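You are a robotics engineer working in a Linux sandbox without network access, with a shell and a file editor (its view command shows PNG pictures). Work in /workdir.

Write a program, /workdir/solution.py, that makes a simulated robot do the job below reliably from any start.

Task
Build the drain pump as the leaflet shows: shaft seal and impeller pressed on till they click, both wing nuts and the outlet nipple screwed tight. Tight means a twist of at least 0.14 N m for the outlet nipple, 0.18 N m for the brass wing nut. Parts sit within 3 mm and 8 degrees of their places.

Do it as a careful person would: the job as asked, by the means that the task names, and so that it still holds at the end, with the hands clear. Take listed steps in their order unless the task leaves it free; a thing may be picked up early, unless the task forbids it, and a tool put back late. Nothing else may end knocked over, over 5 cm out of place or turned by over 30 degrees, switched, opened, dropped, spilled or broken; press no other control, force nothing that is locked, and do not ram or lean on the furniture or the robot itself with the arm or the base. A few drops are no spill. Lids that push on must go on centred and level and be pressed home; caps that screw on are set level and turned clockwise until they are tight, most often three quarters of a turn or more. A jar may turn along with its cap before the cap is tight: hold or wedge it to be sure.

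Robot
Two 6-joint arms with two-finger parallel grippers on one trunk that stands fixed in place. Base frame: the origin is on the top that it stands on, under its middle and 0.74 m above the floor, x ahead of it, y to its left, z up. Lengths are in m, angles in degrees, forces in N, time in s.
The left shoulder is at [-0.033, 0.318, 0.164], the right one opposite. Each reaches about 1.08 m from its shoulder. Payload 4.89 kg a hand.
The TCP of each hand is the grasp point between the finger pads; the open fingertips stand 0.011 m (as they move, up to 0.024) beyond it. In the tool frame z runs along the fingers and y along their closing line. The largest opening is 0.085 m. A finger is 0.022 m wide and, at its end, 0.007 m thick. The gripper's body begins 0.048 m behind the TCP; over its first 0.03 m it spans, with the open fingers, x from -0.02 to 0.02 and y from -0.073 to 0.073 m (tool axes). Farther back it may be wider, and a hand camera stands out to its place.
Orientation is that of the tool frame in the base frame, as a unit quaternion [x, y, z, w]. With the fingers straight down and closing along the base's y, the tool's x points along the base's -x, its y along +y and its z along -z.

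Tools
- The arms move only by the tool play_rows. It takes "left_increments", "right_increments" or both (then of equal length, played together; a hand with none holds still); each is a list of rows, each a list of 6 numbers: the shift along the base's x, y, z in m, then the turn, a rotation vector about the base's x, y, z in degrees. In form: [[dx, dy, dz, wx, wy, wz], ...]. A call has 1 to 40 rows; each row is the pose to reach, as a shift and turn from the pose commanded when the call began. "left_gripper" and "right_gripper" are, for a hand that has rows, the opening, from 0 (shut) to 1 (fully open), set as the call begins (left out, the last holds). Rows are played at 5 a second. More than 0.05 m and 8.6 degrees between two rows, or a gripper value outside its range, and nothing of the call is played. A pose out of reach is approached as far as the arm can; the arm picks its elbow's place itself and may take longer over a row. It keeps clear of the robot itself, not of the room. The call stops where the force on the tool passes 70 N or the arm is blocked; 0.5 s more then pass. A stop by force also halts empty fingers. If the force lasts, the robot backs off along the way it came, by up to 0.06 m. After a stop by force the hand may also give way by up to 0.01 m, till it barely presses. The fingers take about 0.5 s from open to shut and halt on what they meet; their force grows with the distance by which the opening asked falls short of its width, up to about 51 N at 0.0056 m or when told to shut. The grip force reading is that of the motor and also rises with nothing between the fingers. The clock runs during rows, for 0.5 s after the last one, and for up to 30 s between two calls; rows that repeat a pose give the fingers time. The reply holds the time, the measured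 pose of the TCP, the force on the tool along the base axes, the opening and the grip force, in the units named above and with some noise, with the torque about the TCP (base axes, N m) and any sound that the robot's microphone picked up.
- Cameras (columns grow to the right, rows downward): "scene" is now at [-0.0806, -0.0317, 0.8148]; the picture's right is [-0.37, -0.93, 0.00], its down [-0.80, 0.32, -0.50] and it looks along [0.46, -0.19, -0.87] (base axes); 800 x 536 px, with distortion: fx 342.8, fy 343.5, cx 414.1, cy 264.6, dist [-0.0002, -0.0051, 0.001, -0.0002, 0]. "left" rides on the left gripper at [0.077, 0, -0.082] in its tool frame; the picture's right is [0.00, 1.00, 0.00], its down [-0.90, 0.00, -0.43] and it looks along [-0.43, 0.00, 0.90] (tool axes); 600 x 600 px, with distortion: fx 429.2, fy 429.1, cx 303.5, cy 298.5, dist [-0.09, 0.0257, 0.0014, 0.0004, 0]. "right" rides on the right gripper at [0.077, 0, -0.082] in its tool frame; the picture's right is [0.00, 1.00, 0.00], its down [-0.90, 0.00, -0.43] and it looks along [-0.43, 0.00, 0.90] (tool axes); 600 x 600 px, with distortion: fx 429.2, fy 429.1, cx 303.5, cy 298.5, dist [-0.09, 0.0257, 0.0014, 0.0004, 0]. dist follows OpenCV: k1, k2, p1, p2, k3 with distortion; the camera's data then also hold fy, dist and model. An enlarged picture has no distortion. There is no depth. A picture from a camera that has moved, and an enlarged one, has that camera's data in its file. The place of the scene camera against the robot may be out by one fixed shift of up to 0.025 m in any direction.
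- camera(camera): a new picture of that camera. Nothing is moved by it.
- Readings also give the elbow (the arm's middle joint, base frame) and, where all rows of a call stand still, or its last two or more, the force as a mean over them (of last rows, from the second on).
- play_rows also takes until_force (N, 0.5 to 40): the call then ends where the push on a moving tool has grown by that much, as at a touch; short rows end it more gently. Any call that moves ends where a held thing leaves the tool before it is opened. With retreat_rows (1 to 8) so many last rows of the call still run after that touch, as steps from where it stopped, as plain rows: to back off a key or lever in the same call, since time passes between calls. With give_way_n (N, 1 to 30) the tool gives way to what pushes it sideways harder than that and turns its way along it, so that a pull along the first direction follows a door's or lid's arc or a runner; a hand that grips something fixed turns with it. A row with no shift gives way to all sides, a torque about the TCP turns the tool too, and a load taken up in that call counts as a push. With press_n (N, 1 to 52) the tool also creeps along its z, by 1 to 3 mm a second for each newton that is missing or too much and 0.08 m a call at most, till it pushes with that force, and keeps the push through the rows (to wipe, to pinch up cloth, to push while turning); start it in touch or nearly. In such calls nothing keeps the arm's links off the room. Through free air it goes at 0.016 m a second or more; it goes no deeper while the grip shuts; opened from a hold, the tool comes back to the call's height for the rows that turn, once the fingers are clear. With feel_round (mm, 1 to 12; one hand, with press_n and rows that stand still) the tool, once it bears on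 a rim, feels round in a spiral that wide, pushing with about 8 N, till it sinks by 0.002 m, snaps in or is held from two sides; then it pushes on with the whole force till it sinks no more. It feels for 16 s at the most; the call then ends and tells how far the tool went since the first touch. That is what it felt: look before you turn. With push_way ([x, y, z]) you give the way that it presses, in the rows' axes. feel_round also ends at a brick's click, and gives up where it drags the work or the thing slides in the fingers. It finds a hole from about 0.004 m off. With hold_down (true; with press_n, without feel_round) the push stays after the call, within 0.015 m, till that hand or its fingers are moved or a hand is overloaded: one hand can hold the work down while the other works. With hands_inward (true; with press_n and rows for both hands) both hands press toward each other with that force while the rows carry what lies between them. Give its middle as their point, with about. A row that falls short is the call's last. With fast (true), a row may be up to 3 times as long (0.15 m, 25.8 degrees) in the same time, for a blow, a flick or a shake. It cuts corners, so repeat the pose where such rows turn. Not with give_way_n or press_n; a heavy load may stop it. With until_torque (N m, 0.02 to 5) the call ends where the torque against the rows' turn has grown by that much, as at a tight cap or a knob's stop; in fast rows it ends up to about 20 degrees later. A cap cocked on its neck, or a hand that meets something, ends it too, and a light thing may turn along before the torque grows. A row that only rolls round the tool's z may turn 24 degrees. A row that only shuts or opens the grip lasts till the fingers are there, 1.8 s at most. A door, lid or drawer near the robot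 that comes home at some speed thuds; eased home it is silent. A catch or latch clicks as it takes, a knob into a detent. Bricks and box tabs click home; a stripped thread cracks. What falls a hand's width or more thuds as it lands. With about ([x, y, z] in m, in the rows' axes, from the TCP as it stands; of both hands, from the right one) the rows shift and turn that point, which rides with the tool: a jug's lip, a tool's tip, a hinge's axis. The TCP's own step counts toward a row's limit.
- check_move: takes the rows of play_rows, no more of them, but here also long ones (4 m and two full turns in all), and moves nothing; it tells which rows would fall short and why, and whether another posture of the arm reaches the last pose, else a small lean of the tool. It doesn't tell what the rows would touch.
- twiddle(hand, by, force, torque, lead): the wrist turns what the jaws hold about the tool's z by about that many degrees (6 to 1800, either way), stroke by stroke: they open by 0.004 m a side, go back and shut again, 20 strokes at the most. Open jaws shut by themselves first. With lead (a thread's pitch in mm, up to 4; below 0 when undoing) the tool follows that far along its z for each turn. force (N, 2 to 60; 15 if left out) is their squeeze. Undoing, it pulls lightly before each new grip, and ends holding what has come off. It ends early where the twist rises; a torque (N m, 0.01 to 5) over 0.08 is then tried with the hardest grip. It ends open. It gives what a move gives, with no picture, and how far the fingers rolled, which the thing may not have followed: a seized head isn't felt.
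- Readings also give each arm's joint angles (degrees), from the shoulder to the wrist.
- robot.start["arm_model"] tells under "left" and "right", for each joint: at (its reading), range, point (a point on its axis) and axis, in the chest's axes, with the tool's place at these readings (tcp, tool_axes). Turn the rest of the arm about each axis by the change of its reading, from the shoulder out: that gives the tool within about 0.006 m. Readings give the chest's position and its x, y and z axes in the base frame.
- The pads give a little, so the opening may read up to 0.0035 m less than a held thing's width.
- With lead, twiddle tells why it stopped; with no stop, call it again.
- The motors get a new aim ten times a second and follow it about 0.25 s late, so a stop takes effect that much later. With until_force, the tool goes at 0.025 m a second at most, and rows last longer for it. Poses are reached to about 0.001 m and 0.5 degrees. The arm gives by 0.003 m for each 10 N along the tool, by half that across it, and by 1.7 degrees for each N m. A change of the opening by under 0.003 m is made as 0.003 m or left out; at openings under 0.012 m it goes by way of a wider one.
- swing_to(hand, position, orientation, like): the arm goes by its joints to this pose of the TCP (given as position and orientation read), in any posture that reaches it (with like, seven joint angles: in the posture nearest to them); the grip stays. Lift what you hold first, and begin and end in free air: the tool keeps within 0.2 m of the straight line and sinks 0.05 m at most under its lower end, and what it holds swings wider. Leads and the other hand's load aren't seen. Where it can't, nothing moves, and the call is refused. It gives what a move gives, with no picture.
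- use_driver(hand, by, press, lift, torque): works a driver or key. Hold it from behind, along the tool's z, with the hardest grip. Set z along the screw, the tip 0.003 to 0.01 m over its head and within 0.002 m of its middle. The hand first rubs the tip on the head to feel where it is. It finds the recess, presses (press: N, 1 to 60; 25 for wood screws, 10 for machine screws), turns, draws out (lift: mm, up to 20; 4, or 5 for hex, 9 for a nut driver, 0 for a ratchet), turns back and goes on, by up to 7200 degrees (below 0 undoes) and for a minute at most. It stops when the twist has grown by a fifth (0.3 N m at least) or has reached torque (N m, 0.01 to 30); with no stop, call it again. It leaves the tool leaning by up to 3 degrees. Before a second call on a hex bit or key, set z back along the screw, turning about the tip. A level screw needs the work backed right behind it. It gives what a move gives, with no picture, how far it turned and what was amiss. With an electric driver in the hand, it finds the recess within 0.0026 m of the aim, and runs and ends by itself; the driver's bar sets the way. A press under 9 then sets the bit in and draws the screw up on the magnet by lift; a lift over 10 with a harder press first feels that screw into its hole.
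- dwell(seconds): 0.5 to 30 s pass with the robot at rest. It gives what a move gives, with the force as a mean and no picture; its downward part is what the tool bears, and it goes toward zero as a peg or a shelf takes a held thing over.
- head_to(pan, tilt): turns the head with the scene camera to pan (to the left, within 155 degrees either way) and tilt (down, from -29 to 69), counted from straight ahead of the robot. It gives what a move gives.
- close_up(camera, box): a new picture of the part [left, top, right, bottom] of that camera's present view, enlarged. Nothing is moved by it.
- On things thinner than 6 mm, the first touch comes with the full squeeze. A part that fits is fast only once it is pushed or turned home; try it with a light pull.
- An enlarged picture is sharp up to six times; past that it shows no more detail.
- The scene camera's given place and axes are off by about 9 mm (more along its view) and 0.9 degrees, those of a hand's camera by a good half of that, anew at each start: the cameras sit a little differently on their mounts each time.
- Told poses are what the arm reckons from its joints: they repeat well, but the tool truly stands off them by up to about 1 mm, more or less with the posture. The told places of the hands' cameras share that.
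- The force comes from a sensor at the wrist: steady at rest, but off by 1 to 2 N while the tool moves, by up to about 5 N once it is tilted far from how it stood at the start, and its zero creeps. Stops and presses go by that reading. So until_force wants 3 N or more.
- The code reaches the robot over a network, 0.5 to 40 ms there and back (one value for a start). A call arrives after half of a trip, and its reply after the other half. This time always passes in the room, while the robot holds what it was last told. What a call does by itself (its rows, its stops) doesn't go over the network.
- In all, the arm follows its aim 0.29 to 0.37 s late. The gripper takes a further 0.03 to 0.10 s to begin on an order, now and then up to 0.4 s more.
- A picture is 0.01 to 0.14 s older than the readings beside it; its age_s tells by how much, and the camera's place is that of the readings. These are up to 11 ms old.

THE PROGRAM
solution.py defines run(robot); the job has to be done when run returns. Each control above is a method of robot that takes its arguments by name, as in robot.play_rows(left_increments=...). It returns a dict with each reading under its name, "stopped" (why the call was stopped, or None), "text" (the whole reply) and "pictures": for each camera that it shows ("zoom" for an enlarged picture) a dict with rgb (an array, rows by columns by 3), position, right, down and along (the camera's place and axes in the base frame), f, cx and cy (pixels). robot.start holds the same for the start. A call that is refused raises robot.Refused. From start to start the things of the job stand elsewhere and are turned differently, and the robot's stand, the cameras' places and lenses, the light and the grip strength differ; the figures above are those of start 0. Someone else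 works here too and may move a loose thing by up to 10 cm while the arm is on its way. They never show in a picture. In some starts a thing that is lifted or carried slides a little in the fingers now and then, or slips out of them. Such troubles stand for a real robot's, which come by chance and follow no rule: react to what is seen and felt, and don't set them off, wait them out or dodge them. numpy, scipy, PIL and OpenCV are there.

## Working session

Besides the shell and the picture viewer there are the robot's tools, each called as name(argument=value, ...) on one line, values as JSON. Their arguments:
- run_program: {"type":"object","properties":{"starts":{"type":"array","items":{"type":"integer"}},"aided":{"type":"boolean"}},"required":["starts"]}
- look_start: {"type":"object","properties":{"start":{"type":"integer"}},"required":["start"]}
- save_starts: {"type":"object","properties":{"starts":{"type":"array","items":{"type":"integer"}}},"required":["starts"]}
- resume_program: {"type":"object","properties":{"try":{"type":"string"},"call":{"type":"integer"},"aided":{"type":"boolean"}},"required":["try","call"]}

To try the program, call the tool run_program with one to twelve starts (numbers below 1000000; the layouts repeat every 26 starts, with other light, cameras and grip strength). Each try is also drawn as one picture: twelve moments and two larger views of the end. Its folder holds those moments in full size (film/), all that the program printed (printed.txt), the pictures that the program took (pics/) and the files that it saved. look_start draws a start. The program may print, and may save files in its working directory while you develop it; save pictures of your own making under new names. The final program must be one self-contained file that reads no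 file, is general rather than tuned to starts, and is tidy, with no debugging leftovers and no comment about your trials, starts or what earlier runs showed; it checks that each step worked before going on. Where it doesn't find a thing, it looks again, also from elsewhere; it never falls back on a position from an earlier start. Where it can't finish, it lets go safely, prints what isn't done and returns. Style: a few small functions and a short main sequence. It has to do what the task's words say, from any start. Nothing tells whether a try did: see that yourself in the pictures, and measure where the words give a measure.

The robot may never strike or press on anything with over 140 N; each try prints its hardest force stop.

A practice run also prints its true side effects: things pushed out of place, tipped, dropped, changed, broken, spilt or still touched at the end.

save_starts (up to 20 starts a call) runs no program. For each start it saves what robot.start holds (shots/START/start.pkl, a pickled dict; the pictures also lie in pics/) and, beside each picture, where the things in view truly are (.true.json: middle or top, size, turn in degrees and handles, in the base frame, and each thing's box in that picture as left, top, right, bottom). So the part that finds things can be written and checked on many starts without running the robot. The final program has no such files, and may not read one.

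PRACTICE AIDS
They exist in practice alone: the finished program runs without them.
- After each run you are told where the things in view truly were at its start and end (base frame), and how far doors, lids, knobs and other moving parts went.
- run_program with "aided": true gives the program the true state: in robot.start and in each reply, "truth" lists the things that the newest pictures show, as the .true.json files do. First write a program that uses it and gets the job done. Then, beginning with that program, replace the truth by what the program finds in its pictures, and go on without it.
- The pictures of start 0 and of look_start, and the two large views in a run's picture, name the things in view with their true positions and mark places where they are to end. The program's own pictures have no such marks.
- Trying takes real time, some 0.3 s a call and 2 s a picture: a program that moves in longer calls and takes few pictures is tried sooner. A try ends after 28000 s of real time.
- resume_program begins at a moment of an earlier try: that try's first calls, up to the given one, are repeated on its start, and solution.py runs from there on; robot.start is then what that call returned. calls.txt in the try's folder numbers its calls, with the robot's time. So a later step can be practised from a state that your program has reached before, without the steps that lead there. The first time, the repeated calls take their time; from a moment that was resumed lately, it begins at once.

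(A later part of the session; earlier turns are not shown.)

```bash
cd /workdir && cat src/i_build.py
```

```text
# ---------------------------------------------------------------- putting parts on the pump

SEAL_SEAT, IMPELLER_SEAT, RING_SEAT, HOUSING_SEAT = (0, 0, 71), (0, 0, 83), (0, 0, 65.5), (0, 0, 71.2)
NUT_SEATS, BALL_SEAT, NIPPLE_SEAT = ((-STUD, 0, 102.4), (STUD, 0, 102.4)), (0, OUTLET, 96), (0, OUTLET, 103)
SHAFT_TOP, STUD_TOP, OUTLET_TOP = 93.7, 111, 113.2
ANY_TURN = range(0, 360, 10)


def on_pump(bench, seat, height=None):
    """The pose of a seat (mm in the motor's frame), or of the place at another height over it."""
    return bench.pump.pose @ frame(np.array([*seat[:2], seat[2] if height is None else height]) * MM)


def sees_pump(bench, seat, reach, turns=(0,)):
    """Measures the pump from the builder's hand, most closely round a seat; tells whether it is there."""
    arm = bench.builder
    views = [bench.look(arm, on_pump(bench, seat)[:3, 3], 0.045), bench.look(arm)]
    for view in views:
        view.screens = [arm.held] if arm.held else []
    return track(views, bench.pump, reach, turns)


def hover(bench, seat, hold, turns, roll=None, width=None):
    """Goes high over a seat, with the wrist near a roll if one is given, and finds the pump; gives the turn taken."""
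    arm = bench.builder
    for _ in range(3):
        high = on_pump(bench, seat, bench.pump.shape.height / MM + 15)
        poses = np.array([high @ spin(turn) @ inv(hold) for turn in turns])
        costs = 0 if roll is None else abs(joints_for(arm.hand, poses)[:, 5] - roll) / 10
        options = [[backed(pose), pose] for pose in poses]
        plan = choose(bench, arm, options, costs, width or arm.width, arm.load, [bench.pump])
        if not plan:
            raise Trouble('the hand cannot get over the pump')
        go(bench, plan, plan.poses[-1], width)
        if arm.held:
            check_hold(bench, arm)
        if sees_pump(bench, seat, 0.02, range(-20, 21, 2)):
            return heading(inv(high) @ plan.poses[-1] @ hold)
        lose(bench, bench.pump)
        survey(bench, ['motor'])
        if not bench.named('motor'):
            bench.things.append(bench.pump)
        bench.pump = bench.named('motor')[0]
    raise Trouble('the pump could not be measured')


def bring_over(arm, place, turn):
    """Brings the held part to a place, at a turn to it or, with None, turned as it is."""
    goal = place @ spin(heading(inv(place) @ arm.held.pose) if turn is None else turn) @ inv(arm.hold)
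    go_straight(arm, goal)
    arm.expect(goal)


def line_up(bench, seat, entry, turns=ANY_TURN, roll=None):
    """Brings the held part level over its seat, just above the height at which it first touches."""
    arm = bench.builder
    turn = hover(bench, seat, arm.hold, turns, roll)
    turn = None if turns is ANY_TURN else turn
    bring_over(arm, on_pump(bench, seat, entry + 8), turn)
    check_hold(bench, arm, closely=True)
    if not sees_pump(bench, seat, 0.002):
        raise Trouble(f'the {arm.held.name} could not be lined up')
    bring_over(arm, on_pump(bench, seat, entry + 2.5), turn)


def stands_over(bench, height):
    """Whether the held part stands over a height (mm), also after a look at whether it has slid in the fingers."""
    arm = bench.builder
    if arm.held.pose[2, 3] > height * MM:
        measure_hold(bench, arm)
    return arm.held.pose[2, 3] > height * MM


def sink(bench, height, force=5):
    """Lowers the held part to rest at a height (mm), feeling round for the hole if it stands on the rim."""
    arm = bench.builder
    lower(arm, height * MM, force)
    if stands_over(bench, height + 6):
        arm.play(np.zeros((4, 6)), press_n=8, feel_round=3)
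        arm.lift(3 * MM)
        lower(arm, height * MM, force)
    if stands_over(bench, height + 2.5):
        raise Trouble(f'the {arm.held.name} does not go down to its seat')


def add(bench, part, seat):
    """Makes a part a piece of the pump; one whose turn is not fixed counts as a plain post."""
    pump, kind, shape = bench.pump, part.kind, part.shape
    if kind.period in (60, 180):
        shape = Shape(solids=[post(shape.radius / MM, 0, shape.height / MM)])
    pump.shape = pump.shape.plus(shape, np.array(seat) * MM)
    pump.kind = pump.kind._replace(shape=pump.shape)
    if part.name in ('impeller', 'housing'):
        skin, *circles = ((radius, height + seat[2]) for radius, height in (kind.skin, *kind.circles))
        pump.kind = pump.kind._replace(circles=circles, skin=skin, tint=kind.tint)


def stand_motor(bench):
    bench.pump = make_handy(bench, 'motor')


def lay_on_shaft(bench, name, seat):
    fetch(bench, name)
    bench.builder.clicks = 0
    line_up(bench, seat, SHAFT_TOP)
    sink(bench, seat[2] + 1)
    add(bench, release(bench.builder), seat)


def press_home(bench, seat, height):
    """Presses on a part of this height (mm) on the shaft, with the fingers astride the shaft, till it clicks."""
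    arm, width = bench.builder, 0.009
    tips = inv(rise(fingertips(width)) @ DOWN)
    turn = spin(hover(bench, seat, tips, ANY_TURN, width=width))
    arm.line(on_pump(bench, seat, max(seat[2] + height, SHAFT_TOP) + 6) @ turn @ inv(tips))
    arm.lift((seat[2] + height - 3) * MM - (arm.pose @ tips)[2, 3], 0.0025, until_force=5)
    for force in (25, 38, 52):
        arm.play(np.zeros((8, 6)), press_n=force)
        if arm.clicks:
            break
    arm.lift(0.04)
    if not arm.clicks:
        raise Trouble('there was no click')


def red_on_seat(bench):
    """The share of the ring's seat that the builder's camera sees as red."""
    seat, shares = on_pump(bench, RING_SEAT), []
    view = bench.look(bench.builder, seat[:3, 3], 0.04)
    view.screens = [bench.pump]
    for radius in (25.4, 28):
        points = carry(seat, rim(radius, 5)[:, :3] * MM)
        red, green, _ = view.colours(points[None])[0].T
        shown = view.shows(points)
        shares.append(np.sum(shown & (2 * np.log(red / green) > 0.4)) / max(shown.sum(), 12))
    return min(shares)


def settle_ring(bench, turn):
    """Centres a ring that hangs askew, from inside and from outside, and presses it down."""
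    arm, above = bench.builder, 115
    turn = spin(hover(bench, RING_SEAT, inv(rise(fingertips(0.03)) @ DOWN), (turn, turn + 180), width=0.03))
    for first, then, height in ((12, 35, 97.5), (74, 58.6, 66.5), (50, 50, 69)):
        start = on_pump(bench, RING_SEAT, above) @ turn @ rise(fingertips(then * MM)) @ DOWN
        arm.line(start, width=first * MM)
        arm.lift((height - above) * MM, 0.005, until_force=6)
        arm.grip(then * MM)
        arm.grip(first * MM)
        arm.line(start)
    arm.lift(0.025, width=0.07)


def lay_ring(bench):
    """Lets the ring down over the impeller, held by its wall with the fingers away from the studs, and settles it."""
    arm = bench.builder
    if not bench.named('ring'):
        hover(bench, RING_SEAT, inv(rise(0.04) @ DOWN), ANY_TURN, width=OPEN)
    if bench.named('ring') or red_on_seat(bench) < 0.1:
        fetch(bench, 'ring')
        level = heading(inv(arm.hold) @ DOWN)
        line_up(bench, RING_SEAT, 103, (-level, 180 - level))
        lower(arm, 0.097, force=4)
        lose(bench, release(arm))
    bench.loose['ring'] = 1
    for turn in (45, 135, 45, 135):
        share = red_on_seat(bench)
        if share > 0.96:
            bench.loose['ring'] = 0
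            return add(bench, Thing(KINDS['ring'], frame()), RING_SEAT)
        if share > 0.1:
            settle_ring(bench, turn)
    raise Trouble('the ring does not lie round the boss')


def lay_housing(bench):
    fetch(bench, 'housing')
    line_up(bench, HOUSING_SEAT, STUD_TOP, (0,))
    sink(bench, HOUSING_SEAT[2], force=10)
    add(bench, release(bench.builder), HOUSING_SEAT)


def lay_ball(bench):
    arm = bench.builder
    fetch(bench, 'ball')
    line_up(bench, BALL_SEAT, OUTLET_TOP)
    lower(arm, (OUTLET_TOP - GRIPS['ball'].tips) * MM, force=4)
    ball = release(arm)
    ball.pose = on_pump(bench, BALL_SEAT, BALL_SEAT[2] + 7)
    if not tinted(bench.look(arm, ball.middle, 0.02), ball):
        raise Trouble('the ball does not lie in the outlet')
    add(bench, ball, BALL_SEAT)


# ---------------------------------------------------------------- screwing

class Thread(NamedTuple):
    """In mm: the heights at which the part first touches and at which it rests on the thread, and the pitch.
    grip is how it is held to be turned."""
    entry: float
    start: float
    pitch: float
    grip: Grip


THREADS = {'nut': Thread(STUD_TOP, 108.5, 1, Grip(11.2, 2.8, 38)),
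           'nipple': Thread(OUTLET_TOP + 1, 114, 4, Grip(8, 33.8, 44))}
FIRST_STROKE = 310
SNUG_TWIST, NUT_TWIST, NIPPLE_TWIST = 0.13, 0.26, 0.24


def turning(degrees, step, depth=0.0):
    """Rows that turn the tool clockwise by so much, at a depth under where it stands."""
    angles = np.linspace(0, degrees, int(np.ceil(abs(degrees) / step)) + 1)[1:]
    return np.c_[np.zeros((len(angles), 2)), 0 * angles - depth, np.zeros((len(angles), 2)), -angles]


def upward_force(arm):
    arm.play(np.zeros((3, 6)))
    return arm.reading('wrist_force')[2]


def start_thread(bench, name, seat):
    """Sets a part on its thread and turns it till a light pull shows that it has caught."""
    arm, thread = bench.builder, THREADS[name]
    fetch(bench, name)
    line_up(bench, seat, thread.entry, roll=-160)
    free = upward_force(arm)
    sink(bench, thread.start)
    stroke = min(FIRST_STROKE, LIMITS[5, 1] - 5 - arm.joints[5])
    rows = turning(stroke, 8.2, 2 * MM)
    rows[:, 2] += rows[:, 5] / 360 * (thread.pitch + 0.7) * MM
    arm.play(np.vstack([(0, 0, -2 * MM, 0, 0, 0), rows]), about=(arm.held.pose - arm.pose)[:3, 3].tolist())
    for _ in range(4):
        arm.lift(2.5 * MM)
        pull = free - upward_force(arm)
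        if pull > 3:
            break
    else:
        raise Trouble(f'the {name} did not catch its thread')
    arm.lift(-0.3 * MM * pull)
    part = release(arm)
    part.turned = stroke
    bench.screws[seat] = part
    add(bench, part, seat)


def get_round(bench, seat):
    """Puts the open fingers round the part on a thread, with room for the wrist to turn."""
    arm, part = bench.builder, bench.screws[seat]
    grip = THREADS[part.name].grip
    turns = heading(inv(bench.pump.pose) @ part.pose) + np.arange(0, 360, part.kind.period or 15)
    turn = hover(bench, seat, inv(grasp(grip)), turns, -110, grip.opening * MM)
    part.pose = on_pump(bench, seat, part.pose[2, 3] / MM) @ spin(turn)
    views = [bench.look(arm, part.middle, 0.03)]
    if not track(views, part, 0.001, range(-36, 37, 3), (0.001, 0.001, 0.0015, 0, 0, 10)):
        raise Trouble(f'the {part.name} is not on its thread')
    turn = heading(inv(bench.pump.pose) @ part.pose) if part.kind.period else turn
    reach_round(arm, part, on_pump(bench, seat, part.pose[2, 3] / MM) @ spin(turn) @ grasp(grip))
    return part


def let_go_of(arm, part):
    grip = THREADS[part.name].grip
    part.pose = arm.pose @ inv(grasp(grip))
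    arm.grip(grip.opening * MM)
    arm.lift(0.045)


def run_down(bench, seat, degrees):
    """Spins a part down its thread by half turns, till it has turned so far in all or begins to resist."""
    arm, lean_on = bench.builder, 4 * MM
    part = get_round(bench, seat)
    thread = THREADS[part.name]
    while True:
        by, before = min(degrees - part.turned, 180), arm.pose
        end = (0, 0, -thread.pitch * MM * by / 360, 0, 0, -by)
        rows = np.vstack([np.zeros((3, 6)), (0, 0, -lean_on, 0, 0, 0), turning(by, 22.5, lean_on), end, end])
        stopped = arm.play(rows, 0, until_torque=0.2)
        part.turned += (heading(before) - heading(arm.pose) + 90) % 360 - 90
        if stopped or part.turned > degrees - 10:
            return let_go_of(arm, part)
        arm.play(np.vstack([np.zeros((3, 6)), turning(-180, 22.5)]), thread.grip.opening * MM)


def tighten(bench, seat, most, target):
    """Turns a part on, by so many degrees at most, leaning on it so that the pump stays; tells whether it is tight."""
    arm, lean_on = bench.builder, 7 * MM
    part = get_round(bench, seat)
    turned, twist = 0, 0.0
    upward_force(arm)
    free = arm.reading('ft_torque')[2]
    arm.grip(0)
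    arm.lift(-lean_on)
    while twist < target and turned < most:
        step = np.clip(90 * (target - twist), 4, 20) if turned else 4
        rows = turning(step, 10)
        arm.play(np.vstack([rows, rows[-1], rows[-1]]))
        turned, twist = turned + step, max(twist, arm.reading('ft_torque')[2] - free)
    arm.play([(0, 0, 0, 0, 0, 2 * twist)] * 2)
    arm.lift(lean_on)
    let_go_of(arm, part)
    return twist >= target


def tighten_nuts(bench):
    """Tightens the nuts by turns, so that the housing stays level: till one is snug, then till both are tight."""
    tight = []
    for seat in NUT_SEATS[::-1] * 8:
        tight.append(tighten(bench, seat, 120, NUT_TWIST if any(tight) else SNUG_TWIST))
        if sum(tight) > 2 and all(tight[-2:]):
            return
    raise Trouble('the wing nuts do not get tight')


def tighten_nipple(bench):
    if not any(tighten(bench, NIPPLE_SEAT, 200, NIPPLE_TWIST) for _ in range(4)):
        raise Trouble('the nipple does not get tight')


# ---------------------------------------------------------------- the job

def raise_hands(bench):
    for arm in (bench.builder, bench.helper):
        wake(arm)


def find_parts(bench):
    """Finds the parts, and notes the area of the table that they and the robot stand on."""
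    look_with_head(bench)
    for arm in (bench.builder, bench.helper):
        look_with_hand(bench, arm)
    survey(bench, GRIPS, looks=14)
    survey(bench, ['motor'])
    feet = [thing.edges[thing.edges[:, 2] < 0.02, :2] for thing in bench.things]
    sides = ConvexHull(np.vstack([FEET, *feet])).equations
    bench.ground = GROUND[(GROUND[:, :2] @ sides[:, :2].T + sides[:, 2] < -0.02).all(1)]


def free_hands(bench):
    """Draws the hands back; what they still hold is set down, what they lost is to be searched for."""
    for arm in (bench.builder, bench.helper):
        if arm.holding:
            set_down(bench, arm)
        arm.line(backed(arm.pose), 0.012)
        if arm.held:
            bench.loose[arm.held.name] += 1
            lose(bench, release(arm))


def recover(bench):
    """Gets ready to try a step again; a pump that is still open is stood ready anew."""
    free_hands(bench)
    if bench.pump and bench.loose['ring']:
        stand_motor(bench)


def withdraw(bench):
    """Ends with the hands empty and high; what cannot be carried to a free spot is let down where it is."""
    for _ in range(2):
        with contextlib.suppress(Trouble):
            free_hands(bench)
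    for arm in (bench.builder, bench.helper):
        with contextlib.suppress(Trouble):
            if arm.holding:
                lower(arm, 0)
                release(arm)
            arm.lift(max(0.3 - arm.pose[2, 3], 0))


def attempt(bench, step, *details):
    """Does a step, trying again where it goes wrong."""
    for tries in range(12):
        try:
            if tries:
                recover(bench)
            return step(bench, *details)
        except Trouble as trouble:
            print(f'Setback: {trouble}.')
            last = trouble
    raise last


STEPS = (('raise the hands', raise_hands),
         ('find the parts', find_parts),
         ('stand the motor ready', stand_motor),
         ('put the seal on', lay_on_shaft, 'seal', SEAL_SEAT),
         ('press the seal home', press_home, SEAL_SEAT, 12),
         ('put the impeller on', lay_on_shaft, 'impeller', IMPELLER_SEAT),
         ('press the impeller home', press_home, IMPELLER_SEAT, 13),
         ('lay the ring round the boss', lay_ring),
         ('put the housing on', lay_housing),
         ('start the first wing nut', start_thread, 'nut', NUT_SEATS[0]),
         ('run the first wing nut down', run_down, NUT_SEATS[0], 1870),
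         ('start the second wing nut', start_thread, 'nut', NUT_SEATS[1]),
         ('run the second wing nut down', run_down, NUT_SEATS[1], 1870),
         ('tighten the wing nuts', tighten_nuts),
         ('put the ball in', lay_ball),
         ('start the nipple', start_thread, 'nipple', NIPPLE_SEAT),
         ('run the nipple down', run_down, NIPPLE_SEAT, 800),
         ('tighten the nipple', tighten_nipple))


def run(robot):
    bench, steps = Bench(robot), list(STEPS)
    try:
        while steps:
            attempt(bench, *steps[0][1:])
            steps.pop(0)
        print('The pump is built.')
    except (Trouble, robot.Refused) as trouble:
        print(f'Gave up: {trouble}. Not done: {"; ".join(step[0] for step in steps)}.')
    withdraw(bench)
```

```bash
cd /workdir && cat src/d_kin.py src/g_find.py src/a_geo.py; cat src/y.py src/x_dbg.py dev/t160.py dev/t160b.py
```

```text
# ---------------------------------------------------------------- the arms' geometry

UPPER, FORE, OFFSET, WRIST, FLANGE = 0.425, 0.392, 0.134, 0.1, 0.242
LIMITS = np.array([[-168, 168], [-92, 109], [12, 162], [-63, 270], [-167, 167], [-173, 173]])
OUTMOST = {'left': -30, 'right': -75}
HANDED = {'left': -1.0, 'right': 1.0}
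SHOULDER = {'left': np.array([0.06, 0.42, 0.164]), 'right': np.array([0.06, -0.42, 0.164])}
FEET = np.array([(0, 0), SHOULDER['left'][:2], SHOULDER['right'][:2]])
CAMERA = np.array([0.077, 0, -0.082])
SIGHT = np.array([-0.43, 0, 0.903])
OPEN = 0.085
NOTHING = np.zeros((0, 4))
MAST = np.vstack([np.linspace((0, 0, 0.1, 0.02), (-0.17, 0, 0.78, 0.02), 30),
                  np.linspace((-0.095, 0, 0.11, 0.022), (0.045, 0, 0.11, 0.022), 8),
                  np.linspace((0, 0, 0, 0.052), (0, 0, 0.08, 0.04), 4)])
FIRST_SHOULDER, FIRST_UPPER, FIRST_ELBOW, FIRST_WRIST, FIRST_CAMERA, FIRST_PAD, FIRST_LOAD = 6, 10, 22, 38, 52, 58, 64


def links(hand, joints):
    """For rows of joint angles: the directions and joints of the arm, and the tool's pose."""
    q, s = np.radians(np.atleast_2d(joints)).T[:, :, None], HANDED[hand]
    out = np.c_[np.cos(q[0]), s * np.sin(q[0]), 0 * q[0]]
    side, pitch = s * np.cross(UP, out), q[1] + q[2] - q[3]
    upper, fore, link, ahead = (np.sin(a) * out + np.cos(a) * UP
                                for a in (q[1], q[1] + q[2], pitch + np.pi / 2, pitch + np.pi))
    z = np.cos(q[4]) * side + np.sin(q[4]) * ahead
    x = np.cos(q[5]) * link + s * np.sin(q[5]) * np.cross(z, link)
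    elbow = SHOULDER[hand] + UPPER * upper
    wrist = elbow + FORE * fore
    tool = np.tile(np.eye(4), (len(z), 1, 1))
    tool[:, :3] = np.stack([-x, -np.cross(z, x), z, wrist + OFFSET * side + WRIST * link + FLANGE * z], 2)
    return side, upper, link, elbow, wrist, tool


def joints_for(hand, tools):
    """The joint angles, elbow up and ahead, for tool poses; NaN where there are none."""
    tools, s = np.reshape(tools, (-1, 4, 4)), HANDED[hand]
    x, z = tools[:, :3, 0], tools[:, :3, 2]
    centre = tools[:, :3, 3] - FLANGE * z - SHOULDER[hand]
    with np.errstate(invalid='ignore'):
        turn = np.arctan2(centre[:, 1], centre[:, 0]) - s * np.arcsin(OFFSET / norm(centre[:, :2], axis=1))
        out = np.c_[np.cos(turn), np.sin(turn), 0 * turn]
        bend = np.arccos(dot(z, s * np.cross(UP, out)))
        pitch = np.arctan2(-dot(z, out), -z[:, 2])
        link = np.cos(pitch)[:, None] * out - np.sin(pitch)[:, None] * UP
        ahead, above = dot(centre - WRIST * link, out), (centre - WRIST * link)[:, 2]
        elbow = np.arccos((ahead ** 2 + above ** 2 - UPPER ** 2 - FORE ** 2) / (2 * UPPER * FORE))
    shoulder = np.arctan2(ahead, above) - np.arctan2(FORE * np.sin(elbow), UPPER + FORE * np.cos(elbow))
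    roll = np.arctan2(-s * dot(x, np.cross(z, link)), -dot(x, link))
    joints = np.degrees(np.c_[s * turn, shoulder, elbow, shoulder + elbow - pitch, bend, roll])
    joints[:, 0] = (joints[:, 0] + 180) % 360 - 180
    joints[~((joints > LIMITS[:, 0]) & (joints < LIMITS[:, 1])).all(1) | (dot(centre, out) < 0.12)] = np.nan
    return joints


def posture(turn, roll, radius, height):
    """Joint angles that hold the fingers straight down at this distance from the arm's foot."""
    joints = joints_for('right', frame((SHOULDER['right'][0] + radius, SHOULDER['right'][1], height)) @ DOWN)[0]
    return np.r_[turn, joints[1:5], roll]


def body(hand, joints, width=OPEN, load=NOTHING):
    """The arm as a chain of balls (x, y, z, radius) for rows of joint angles, and its load (balls in tool axes)."""
    side, _, link, elbow, wrist, tool = links(hand, joints)
    base, flange = SHOULDER[hand] + 0 * side, wrist + OFFSET * side + WRIST * link
    limbs = ((base - 0.155 * UP, base - 0.155 * UP, 0.064, 1), (base - 0.1 * UP, base + 0.02 * UP, 0.06, 5),
             (base + 0.068 * side, base + 0.158 * side, 0.06, 4), (base + 0.138 * side, elbow + 0.138 * side, 0.05, 12),
             (elbow + 0.03 * side, elbow + 0.15 * side, 0.06, 4), (elbow, wrist, 0.04, 12),
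             (wrist - 0.013 * side, wrist + 0.127 * side, 0.056, 4), (flange - 0.14 * link, flange, 0.04, 5),
             (flange - 0.025 * tool[:, :3, 2], flange + 0.14 * tool[:, :3, 2], 0.044, 5))
    half, tip = width / 2, fingertips(width)
    finger = ((0, 0.044 + 0.22 * width, -0.058, 0.018), (0, half + 0.014, -0.035, 0.018),
              (0, half + 0.004, tip - 0.024, 0.013),
              (-0.006, half + 0.003, tip - 0.006, 0.006), (0.006, half + 0.003, tip - 0.006, 0.006))
    gripper = np.vstack([(0.055, 0, -0.11, 0.022), (0.082, 0, -0.097, 0.02),
                         *((x, s * y, z, r) for x, y, z, r in finger for s in SIDES), load])
    centres = [np.linspace(a, b, count, axis=1) for a, b, _, count in limbs]
    centres = np.hstack(centres + [gripper[:, :3] @ tool[:, :3, :3].transpose(0, 2, 1) + tool[:, None, :3, 3]])
    radii = np.concatenate([[r] * count for _, _, r, count in limbs] + [gripper[:, 3]])
    return np.dstack([centres, radii + 0 * centres[..., 0]])


# ---------------------------------------------------------------- finding the things

def enter(bench, found):
    """Notes a thing that was seen, unless it is known better already."""
    known = bench.named(found.name)
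    near = min(known, key=lambda thing: apart(thing.pose, found.pose), default=None)
    if near and apart(near.pose, found.pose) < 0.025 + 1.5 * abs(near.doubt - found.doubt):
        better = (found.doubt, -found.score) < (near.doubt, -near.score)
    elif len(known) < bench.loose[found.name]:
        return bench.things.append(found)
    else:
        near = min(known, key=lambda thing: thing.score, default=None)
        better = near and found.score > near.score and found.doubt <= near.doubt
    if better:
        near.pose, near.doubt, near.score = found.pose, found.doubt, found.score


def mistaken(bench, thing):
    """Whether a sighting is one that has proved wrong before."""
    return any(other.name == thing.name and apart(other.pose, thing.pose) < 0.015
               and abs(lean(other.pose) - lean(thing.pose)) < 20 for other in bench.mistaken)


def plausible(bench, view, thing):
    """Whether a thing could stand at its place: where the work is, and inside no other thing."""
    sure = [Thing(other.kind, other.pose) for other in bench.things if other.doubt <= HAND_DOUBT and other.score > 0.6
            and other.name != thing.name and thing.name not in ('board', 'motor')]
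    spot = np.r_[thing.pose[:2, 3], 0, 0]
    inside = thing.name not in ('ring', 'ball') and any(thing_gaps(other, spot) <= 0 for other in view.screens + sure)
    return bench.worth_searching(spot[:3]) and not inside and not mistaken(bench, thing)


def notice(bench, view, doubt):
    """Notes all the things that a wide view shows."""
    eye = view.camera[:3, 3]
    shown = view.shows(GROUND) & (norm(GROUND - eye, axis=1) < 1.45 * eye[2]) & bench.worth_searching(GROUND)
    bench.glances += shown * (1 if doubt < HEAD_DOUBT else 0.2)
    if shown.sum() < 10:
        return
    area = np.array([GROUND[shown].min(0) - 0.03, GROUND[shown].max(0) + 0.03])[:, :2]
    for kind in KINDS.values():
        if kind.name == 'motor' and bench.pump:
            kind = bench.pump.kind
        if not (kind.circles and bench.loose[kind.name]):
            continue
        for thing in sightings(view, kind, area, lambda thing: plausible(bench, view, thing)):
            if plausible(bench, view, thing):
                view.screens.append(thing.at(thing.pose))
                thing.doubt = doubt if norm(thing.pose[:3, 3] - eye) < 1.4 * eye[2] else max(doubt, HEAD_DOUBT / 2)
                enter(bench, thing)


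def head_view(bench, box):
    balls = np.vstack([MAST, bench.builder.balls, bench.helper.balls])
    return View(bench.robot.close_up(camera='scene', box=box)['pictures']['zoom'], np.zeros(6), balls)


def look_with_head(bench):
    """Turns the head till it sees the leaflet, and searches the table in front of that."""
    for tilt, pan in itertools.product((69, 55), (-20, 150, 60, -110)):
        bench.robot.head_to(pan=pan, tilt=tilt)
        leaflet = leaflet_in(head_view(bench, [0, 0, 800, 536]))
        if leaflet:
            break
    else:
        raise Trouble('found no leaflet')
    leaflet.doubt = HEAD_DOUBT
    bench.hint = carry(leaflet.pose, np.array([0, -0.3, 0]))
    enter(bench, leaflet)
    for x, y in itertools.product((110, 360), (70, 276)):
        view = head_view(bench, [x, y, x + 330, y + 260])
        view.screens = [Thing(leaflet.kind, leaflet.pose)]
        notice(bench, view, HEAD_DOUBT)


def resting_places(bench, view, kind):
    """Where a wide view shows lumps that are none of the known things; first those that are low and near the hint."""
    eye, half, places = view.camera[:3, 3], min(kind.shape.height / 2, kind.shape.radius), []
    large = bench.named('motor') + bench.named('board')
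    known = [thing for thing in bench.things if thing not in large] + list(bench.screws.values())
    for ray in lumps(view, kind):
        points = eye + np.outer((np.linspace(0.14, half - MM, 70) - eye[2]) / ray[2], ray)
        place = points[np.argmax(points[:, 2] - half <= surface(large, points))]
        vacant = all(thing_gaps(thing, np.r_[place, 0]) > 0 for thing in known)
        if vacant and bench.worth_searching(place) and view.shows(place[None])[0]:
            places.append(place)
    return sorted(places, key=lambda place: norm(place - bench.hint) + 3 * place[2])


def look_closer(bench, arm, kind):
    """Searches enlarged pictures for a part that may have fallen over, or onto something."""
    wide, kind = bench.look(arm), kind._replace(tint=PURE_BRASS) if kind.name == 'nut' else kind
    wide.screens = bench.named('motor') + bench.named('leaflet')
    for place in resting_places(bench, wide, kind)[:6]:
        view = bench.look(arm, place, kind.shape.radius + 0.02)
        thing, view.screens = tumbled(view, kind, place), bench.things
        screwed = any(apart(part.pose, thing.pose) < 0.01 for part in bench.screws.values())
        found = thing.score > 0.5 and tinted(view, thing) and locate([view], thing, 0.002)
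        if found and not screwed and not mistaken(bench, thing):
            thing.doubt = HAND_DOUBT
            return enter(bench, thing)


def look_with_hand(bench, arm):
    """Searches what a hand's camera shows."""
    view = bench.look(arm)
    for known in bench.named('leaflet'):
        leaflet = known.doubt > HAND_DOUBT and len(view.outline(known)[0]) > 24 and leaflet_in(view, known)
        if leaflet:
            framed = (abs(view.project(leaflet.edges) - view.centre) < 300).all(1).mean()
            known.pose, known.doubt = leaflet.pose, HAND_DOUBT if framed > 0.88 else known.doubt
        view.screens.append(Thing(known.kind, known.pose))
    notice(bench, view, HAND_DOUBT)
    for name in sorted(bench.lost - {'motor'}):
        if len(bench.named(name)) < bench.loose[name]:
            look_closer(bench, arm, KINDS[name])


def viewpoint(bench, arm, thing, distance, avoid=()):
    """A plan to point a hand's camera at a thing, from another side than the poses in avoid."""
    yaws = [yaw for yaw in range(0, 360, 15)
            if all(norm(difference(pose, spin(yaw) @ DOWN)[3:]) > 65 for pose in avoid)]
    tilts, aim = (0, 15, -15, 30, -28), frame(-CAMERA - SIGHT * distance)
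    poses = [frame(thing.middle) @ spin(yaw) @ DOWN @ frame(turn=(0, -tilt, 0)) @ aim for yaw in yaws for tilt in tilts]
    options, costs = [[backed(pose), pose] for pose in poses], np.tile(np.abs(tilts), len(yaws)) / 30
    sight = np.pad(CAMERA + np.arange(0.05, distance - 0.06, 0.02)[:, None] * SIGHT, ((0, 0), (0, 1)))
    width = arm.width if arm.held else OPEN
    return yaws and choose(bench, arm, options, costs, width, np.vstack([sight, arm.load]), [thing])


def go(bench, plan, pose, width=None):
    make_way(bench, plan)
    travel(bench, plan.arm, pose, None if plan.arm.held else width)


def look_from(bench, thing, distances):
    """Points the hand camera that gets there best at a thing's supposed place; gives its arm, or None."""
    for distance in distances:
        plans = list(filter(None, (viewpoint(bench, arm, thing, distance) for arm in (bench.builder, bench.helper))))
        if plans:
            plan = min(plans, key=lambda plan: plan.cost + (plan.arm is bench.helper))
            with contextlib.suppress(Trouble):
                go(bench, plan, plan.poses[-1], OPEN)
            return plan.arm
    return None


def visit(bench, thing):
    arm = look_from(bench, thing, (0.42, 0.33, 0.5))
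    if arm:
        look_with_hand(bench, arm)


def survey(bench, names, looks=30):
    """Looks about, first near the bench's hint, till the parts named are found and have been seen from a hand."""
    for _ in range(looks):
        vague = [thing for thing in bench.things if thing.doubt > HAND_DOUBT]
        vague.sort(key=lambda thing: thing.name not in ('motor', 'leaflet'))
        if vague and bench.named('motor'):
            visit(bench, vague[0])
            if vague[0].doubt > HAND_DOUBT and vague[0].name == 'leaflet':
                vague[0].doubt = HAND_DOUBT
            elif vague[0].doubt > HAND_DOUBT:
                bench.things.remove(vague[0])
        elif any(len(bench.named(name)) < bench.loose[name] for name in names):
            open_ground = bench.worth_searching(GROUND) & (cdist(GROUND[:, :2], FEET).min(1) > 0.09)
            spot = GROUND[np.where(open_ground, bench.glances + norm(GROUND - bench.hint, axis=1), np.inf).argmin()]
            visit(bench, Thing(KINDS['ball'], frame(spot)))
            bench.glances += 0.5 * (norm(GROUND - spot, axis=1) < 0.07)
        else:
            return


def lose(bench, thing):
    """Forgets where a thing was; the next search begins there."""
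    if thing in bench.things:
        bench.things.remove(thing)
    bench.lost.add(thing.name)
    bench.glances[:], bench.hint = 0, thing.pose[:3, 3] * (1, 1, 0)
"""Builds the drain pump from its leaflet: seal, impeller, ring, housing, wing nuts, ball, nipple.

Things are found and measured by fitting their edges to the pictures. The right arm builds; what it cannot work on
where it stands is first moved, by either arm. Each step is checked by sight, sound or touch, and is tried again if it
fails. The steps are listed in STEPS, at the end.
"""
import contextlib
import copy
import itertools
import re
from typing import NamedTuple

import cv2
import numpy as np
from scipy.linalg import block_diag
from scipy.ndimage import gaussian_filter1d
from scipy.optimize import least_squares
from scipy.sparse.csgraph import dijkstra
from scipy.spatial import ConvexHull
from scipy.spatial.distance import cdist
from scipy.spatial.transform import Rotation

MM = 0.001
UP = np.array([0.0, 0.0, 1.0])
inv = np.linalg.inv
norm = np.linalg.norm


class Trouble(Exception):
    """A step did not go as it should."""


# ---------------------------------------------------------------- poses (4 x 4 matrices)

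def frame(shift=(0, 0, 0), turn=(0, 0, 0)):
    """The pose with this shift (m) and this rotation vector (degrees)."""
    pose = np.eye(4)
    pose[:3, :3] = Rotation.from_rotvec(turn, degrees=True).as_matrix()
    pose[:3, 3] = shift
    return pose


def rise(height):
    return frame((0, 0, height))


def spin(degrees):
    return frame(turn=(0, 0, degrees))


def carry(pose, points):
    return points @ pose[:3, :3].T + pose[:3, 3]


def heading(pose):
    return np.degrees(np.arctan2(pose[1, 0], pose[0, 0]))


def lean(pose):
    return np.degrees(np.arccos(np.clip(pose[2, 2], -1, 1)))


def upright(pose):
    return frame(pose[:3, 3], (0, 0, heading(pose)))


def on_table(pose):
    return frame(pose[:3, 3] * (1, 1, 0), (0, 0, heading(pose)))


def apart(a, b):
    """The distance between two poses, seen from above."""
    return norm(a[:2, 3] - b[:2, 3])


def difference(start, goal):
    """The row (shift and rotation vector in base axes) that leads from one pose to others."""
    turn = Rotation.from_matrix(goal[..., :3, :3] @ start[:3, :3].T).as_rotvec(degrees=True)
    return np.concatenate([goal[..., :3, 3] - start[:3, 3], turn], -1)


def alike(pose, others, distance, degrees):
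    step = difference(pose, others)
    return (norm(step[..., :3], axis=-1) < distance) & (norm(step[..., 3:], axis=-1) < degrees)


def displaced(pose, row):
    moved = frame(turn=row[3:]) @ pose
    moved[:3, 3] = pose[:3, 3] + row[:3]
    return moved


def dot(a, b):
    return (a * b).sum(-1)


DOWN = frame(turn=(180, 0, 0))

import os,sys
RESUME=None
VERBOSE=True
LAST=99
def _wrap(name,show):
    f=globals()[name]
    def g(*a,**k):
        o=f(*a,**k); s=show(o,*a,**k)
        if s: print(s)
        return o
    globals()[name]=g
_S={'n':0}
def _shot(view,*things,tag=''):
    _S['n']+=1; n='o%03d_%s'%(_S['n'],tag); overlay(view,*things,name=n)
    pickle.dump(([dict({k:x for k,x in v.__dict__.items() if k not in('rgb','tones','fields','screens')},screens=[_flat(t,{}) for t in v.screens]) for v in _S['fit'][0]],_flat(things[0],{})),open(n+'.pkl','wb')); return n
_look=Bench.look
def look(self,*a):
    v=_look(self,*a); v.call=self.robot.n-_S.get('base',0); _S['view']=v; return v
Bench.look=look
_fit=fit
def fit(views,thing,*a,**k):
    o=_fit(views,thing,*a,**k); _S['share']=o; _S['fit']=(views,thing.at(thing.pose)); return o
def _last(tag):
    v,t=_S['fit']; return '%s share %.2f %s'%(P(t.pose),_S['share'],_shot(v[0] if tag=='pump' else v[-1],t,tag=tag))
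def _accepted(o,thing,twin,needs=0):
    v=_S['fit'][0]; _S['fit']=(v,twin); _S['share']=twin.score
    return '   track %s %s %s'%(thing.name,o,_last('pump' if len(v)==2 and thing.name=='motor' else thing.name))
_wrap('accept',_accepted)
_wrap('measure_hold',lambda o,b,arm:'   holds %s %s %s hold %s'%(arm.held.name,o,_last('held'),P(inv(arm.hold)@DOWN)))
def _red(o,b):
    _S['fit']=([_S['view']],Thing(KINDS['ring'],on_pump(b,RING_SEAT))); _S['share']=o; return '   red '+_last('red')
_wrap('red_on_seat',_red)
_wrap('align',lambda o,views,thing:'   align %s %d views %s mount %s'%(thing.name,len(views),_last('cal'),np.round(views[0].mount*[1e3,1e3,1e3,1,1,1],2)))
def _tumbled(o,view,kind,point):
    _S['fit']=([view],o); _S['share']=o.score; return '   tumbled %s at %s %s'%(kind.name,np.round(point*1000),_last('tum'))
_wrap('tumbled',_tumbled)
_wrap('resting_places',lambda o,b,v,kind:'   lumps %s call %d: %s'%(kind.name,v.call,np.round(np.array(o)*1000).astype(int).tolist()[:10]))
_play=Arm.play
def play(self,rows,width=None,**o):
    p0=self.pose
    try: r=_play(self,rows,width,**o)
    except Trouble as e:
        say(self,'SLIP')
        if e.__cause__:
            print('   REFUSED',e.__cause__,np.round(np.asarray(rows),3).tolist()[:4]); f=sys._getframe(); d={'rows':np.asarray(rows),'p0':p0}
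            while f:
                if f.f_code.co_name in('travel','follow'): d.update({f.f_code.co_name+k:v for k,v in f.f_locals.items() if isinstance(v,np.ndarray)})
                f=f.f_back
            pickle.dump(d,open('refused%03d.pkl'%self.robot.n,'wb'))
        raise
    st=[f.name for f in traceback.extract_stack()[:-1] if f.name not in('shift','line','lift','play','g','<lambda>','<genexpr>')]
    if r or st[-1] not in ('grip','upward_force','follow','go_straight') or self.held and not self.holding: say(self,self.hand[0]+':'+st[-1][:9])
    if st[-1]=='follow' and (r or not alike(self.pose,displaced(p0,np.asarray(rows)[-1]),0.01,5)):
        print('   HELD UP',self.hand,'#%d'%self.robot.n,'goal',P(displaced(p0,np.asarray(rows)[-1])),'at',P(self.pose),self.joints,len(rows),self.reply['text'][:330].replace('\n',' '))
        pickle.dump((self.hand,p0,np.asarray(rows),{k:v for k,v in self.reply.items() if k!='pictures'}),open('held%03d.pkl'%self.robot.n,'wb'))
    return r
Arm.play=play
_attempt=attempt
_wrap('enter',lambda o,b,t:'   seen %s %s doubt %.3f score %.2f'%(t.name,P(t.pose),t.doubt,t.score) if t.name=='motor' or t.doubt<.02 and _S.get('k',0)>1 else None)
_expect=Arm.expect
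def expect(self,goal):
    try: _expect(self,goal)
    except Trouble: print('   MISS',P(goal),self.joints,self.reply['text'][:420]); raise
Arm.expect=expect
def _state(bench):
    d=dict(bench.__dict__); d.pop('robot'); d['builder'],d['helper']=({k:v for k,v in a.__dict__.items() if k!='robot'} for a in (bench.builder,bench.helper))
    for a in ('builder','helper'): d[a]['reply']={k:v for k,v in d[a]['reply'].items() if k!='pictures'}
    return d
class _Pk(pickle.Pickler):
    def persistent_id(s,o): return o.__name__ if isinstance(o,type) and o in (Thing,Shape,Kind) else None
    def reducer_override(s,o): return NotImplemented
def _flat(o,memo):
    if id(o) in memo: return memo[id(o)]
    if isinstance(o,Kind): return ('@Kind',[_flat(x,memo) for x in o])
    if isinstance(o,(Thing,Shape)):
        memo[id(o)]=r=['@'+type(o).__name__,{}]; r[1].update({k:_flat(v,memo) for k,v in o.__dict__.items()}); return r
    if isinstance(o,dict): return {k:_flat(v,memo) for k,v in o.items()}
    if isinstance(o,list): return [_flat(v,memo) for v in o]
    return o
def _unflat(o,memo):
    if id(o) in memo: return memo[id(o)]
    if isinstance(o,tuple) and len(o)==2 and isinstance(o[0],str) and o[0]=='@Kind':
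        v=[_unflat(x,memo) for x in o[1]]; k=KINDS[v[0]]
        if len(v[1].edges)==len(k.shape.edges) and len(v[1].solids)==len(k.shape.solids): return k
        return k._replace(shape=v[1],circles=v[3],skin=v[4],tint=GREY if tuple(v[5])==GREY else v[5])
    if isinstance(o,list) and o and isinstance(o[0],str) and o[0][:1]=='@':
        memo[id(o)]=r=object.__new__({'@Thing':Thing,'@Shape':Shape}[o[0]]); r.__dict__.update({k:_unflat(v,memo) for k,v in o[1].items()}); return r
    if isinstance(o,dict): return {k:_unflat(v,memo) for k,v in o.items()}
    if isinstance(o,list): return [_unflat(v,memo) for v in o]
    return o
def attempt(bench,step,*d):
    k=_S['k']=_S.get('k',-1)+1
    if RESUME and k<RESUME[1] or k>LAST: return
    if RESUME and k==RESUME[1]:
        import glob
        s=_unflat(pickle.load(open(glob.glob('/workdir/runs/%s*/state%02d.pkl'%RESUME)[0],'rb')),{}); bench.robot.n=s.pop('n')
        for a in ('builder','helper'): getattr(bench,a).__dict__.update(s.pop(a))
        bench.__dict__.update(s); bench.lost|=s.get('dropped',set())
        for t in bench.things:
            if t is not bench.pump: t.kind=KINDS[t.name]; t.shape=t.kind.shape
    else:
        if k: bench.builder.play(np.zeros((1,6)))
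        pickle.dump(_flat(dict(_state(bench),n=bench.robot.n),{}),open('state%02d.pkl'%k,'wb'))
    print('STEP %d %s call %d t=%.0f cpu=%.0f'%(k,STEPS[k][0],bench.robot.n,bench.robot.t,time.process_time()))
    def w(bench,*d):
        try: return step(bench,*d)
        except Trouble as e:
            _S.setdefault('troubles',[]).append('%d:%s'%(k,e)); print('TROUBLE',e,[f.name for f in traceback.extract_tb(e.__traceback__)][1:]); raise
    _attempt(bench,w,*d)
    if k==1: inventory(bench)
_run=run
def run(robot):
    robot=Spy(robot); out=sys.stdout; sys.stdout=open('log.txt','w',buffering=1)
    try: _run(robot)
    except Exception: _S.setdefault('troubles',[]).append('CRASH '+traceback.format_exc()[-700:]); traceback.print_exc(file=sys.stdout)
    sys.stdout=out
    print(*[l.strip()[:200] for l in open('log.txt') if l.startswith('Gave')],'END t=%.0f pics=%d cpu=%.0f'%(robot.t,robot.pics,time.process_time()),_S.get('troubles',''))

import pickle,time,traceback
def overlay(view,*things,name=None):
    im=np.clip((view.rgb/255.)**0.7*255,0,255).astype(np.uint8).copy()
    for t in things:
        for u in view.outline(t)[1]: cv2.circle(im,(int(u[0]*8),int(u[1]*8)),8,(255,0,255),-1,cv2.LINE_AA,3)
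    if name: cv2.imwrite(name+'.jpg',im[...,::-1])
    return im
def P(pose): return '(%.1f %.1f %.1f | %.1f lean %.1f)'%(*(pose[:3,3]*1000),heading(pose),lean(pose) if lean(pose)<140 else 180-lean(pose))
class Spy:
    def __init__(s,r): s.r=r; s.start=r.start; s.Refused=r.Refused; s.truth=r.start.get('truth',[]); s.n=0; s.t=0; s.pics=0
    def __getattr__(s,k):
        def f(**a):
            o=getattr(s.r,k)(**a); s.n+=1; s.t=o.get('clock',s.t); s.pics+=k=='close_up'
            if o.get('pictures') and 'truth' in o: s.truth=o['truth']
            return o
        return f
def say(arm,tag):
    r=arm.reply; s=r['text']; i=s.lower().find('heard')
    print('  %-9s #%d t=%.0f %s w=%.1f g=%.0f F=%s T=%s %s %s'%(tag,arm.robot.n,r['clock'],P(arm.pose),arm.width*1000,arm.reading('grip_force'),arm.reading('wrist_force'),arm.reading('ft_torque'),(r['stopped'] or '')[:100],s[i:i+60].split('\n')[0] if i>=0 else ''))
def inventory(bench):
    for t in bench.things: print('   inv',t.name,P(t.pose),'doubt %.3f score %.2f'%(t.doubt,t.score))
import time
exec(open('/workdir/solution.py').read())
def mk(ql,qr,things,wl=.085,wr=.0144):
    class R:
        Refused=Exception; start={}
    for h,q,w in (('left',ql,wl),('right',qr,wr)):
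        p=links(h,q)[-1][0]; R.start.update({h+'_position':p[:3,3],h+'_orientation':Rotation.from_matrix(p[:3,:3]).as_quat(),h+'_width':w,h+'_joint angles':np.insert(q,2,0)})
    b=Bench(R); b.helper.outmost=-30; b.builder.outmost=-75
    for n,x,y,t,d in things: b.things.append(Thing(KINDS[n],frame((x,y,0),(0,0,t)),d))
    b.pump=b.named('motor')[0]; b.pump.shape=MOTOR.plus(HOUSING,(0,0,.0712))
    b.loose={n:len(b.named(n)) for n in KINDS}; return b
TH=[('motor',.217,.001,109,.002),('leaflet',-.181,.113,90,.012),('nipple',.126,.213,0,.002),('ball',.139,-.119,0,.012),('board',-.042,-.147,86,.012)]
b=mk(np.array([-60.1,-24.5,98,73.8,90,0]),np.array([77.8,31.5,106.6,160.4,80.8,159.]),TH)
feet=np.array([(.008,.147),(.03,.284),(.194,.14),(.28,.05),(.28,-.05),(.139,-.119),(.078,-.182),(-.08,-.25),(-.086,.32)])
sides = ConvexHull(np.vstack([FEET, feet])).equations; b.ground = GROUND[(GROUND[:, :2] @ sides[:, :2].T + sides[:, 2] < -0.02).all(1)]
a=b.builder; nut=Thing(KINDS['nut'],frame((.032,.274,.023),(0,0,-79)),.002); a.held,a.hold,a.opening,a.asked=nut,inv(a.pose)@nut.pose,.028,.008
if __name__=='__main__':
  st=joints_for('right',backed(a.pose))[0]; c=clearance(b,a,st,a.width)[0]; print('start',st.round(),c.min().round(3),c.argsort()[:5],np.sort(c)[:5].round(3))
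  for m in (ROOMY,TIGHT):
    b.margin=m; a.missed=[]
    for k in range(4):
        t=time.time(); plan,good=landing(b,a,nut,a.hold,a.opening); end=joints_for('right',backed(plan.poses[-1]))[0]
        try: p=route(b,a,st,end,a.width); r=len(p)
        except Trouble as e: r=e
        print(m,good,plan.poses[-1][:3,3].round(2),end.round(),plan.wait.round(),r,round(time.time()-t,1))
exec(open('dev/t160.py').read().split("if __name__")[0])
for ql,qr,h in (((-60.1,-24.4,97.9,73.6,89.9,-.2),(71.1,10.2,109,138.2,77.7,-23.4),'right'),((49.1,-30.8,130.8,76.1,93.7,171.6),(74.9,-24.3,97.9,73.5,89.9,.1),'left')):
    b=mk(np.array(ql),np.array(qr),TH,.028,.028); a=b.builder if h=='right' else b.helper
    B=a.balls; g=ball_gaps(B,MAST); o=ball_gaps(B,b.other(a).balls); own=ball_gaps(B[FIRST_WRIST:],B[:FIRST_ELBOW])
    print(h,'mast',g.min().round(3),g.argmin(),'other',o.min().round(3),o.argmin(),'own',own.min().round(3),own.argmin()+FIRST_WRIST)
```

```bash
cd /workdir && grep -h -A0 "MISS" runs/076_start160/log.txt | head -5 | cut -c1-700; echo; grep -h "MISS" runs/076_start166/log.txt runs/076_start192/log.txt | cut -c1-600
```

```text
   MISS (51.9 275.0 27.6 | 21.2 lean 24.0) [  87.8   36.6   93.5  140.2  112.  -115.8] clock: 541.2
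--
   MISS (52.0 274.8 27.6 | 21.4 lean 24.0) [  87.6   36.5   93.6  140.2  111.6 -115.4] clock: 565.4
--
   MISS (52.1 274.9 27.6 | 21.5 lean 24.0) [  87.8   36.7   93.8  140.7  112.  -115.8] clock: 587.6

   MISS (199.4 269.8 90.5 | -28.8 lean 0.0) [ 67.5  34.6  82.2 116.6  89.6 -83.4] clock: 336.8
   MISS (199.4 270.0 90.5 | 1.2 lean 0.0) [  67.6   34.6   82.2  116.9   90.1 -113.9] clock: 345.8
   MISS (218.7 225.7 197.0 | 162.2 lean 135.1) [ 59.6  34.6  93.1 115.6  46.4  72.7] clock: 558.5
   MISS (218.6 225.5 197.0 | 162.2 lean 135.1) [ 59.6  34.6  93.1 115.6  46.4  72.7] clock: 575.3
   MISS (218.5 225.6 197.0 | 162.2 lean 135.1) [ 59.6  34.6  93.1 115.6  46.4  72.7] clock: 598.2
   MISS (199.9 270.1 60.0 | -28.9 lean 0.0) [ 67.5  35.   82.5 117.6  89.9 -83.6] clock: 358.9
   MISS (199.9 270.0 60.0 | 1.1 lean 0.0) [  67.7   34.9   82.4  117.3   90.4 -113.6] clock: 369.6
   MISS (217.3 228.0 196.7 | 162.0 lean 135.2) [ 60.   34.9  92.7 115.4  46.5  73.1] clock: 581.9
   MISS (216.3 227.5 196.7 | 161.9 lean 135.2) [ 60.   34.9  92.7 115.5  46.5  73.1] clock: 599.2
```

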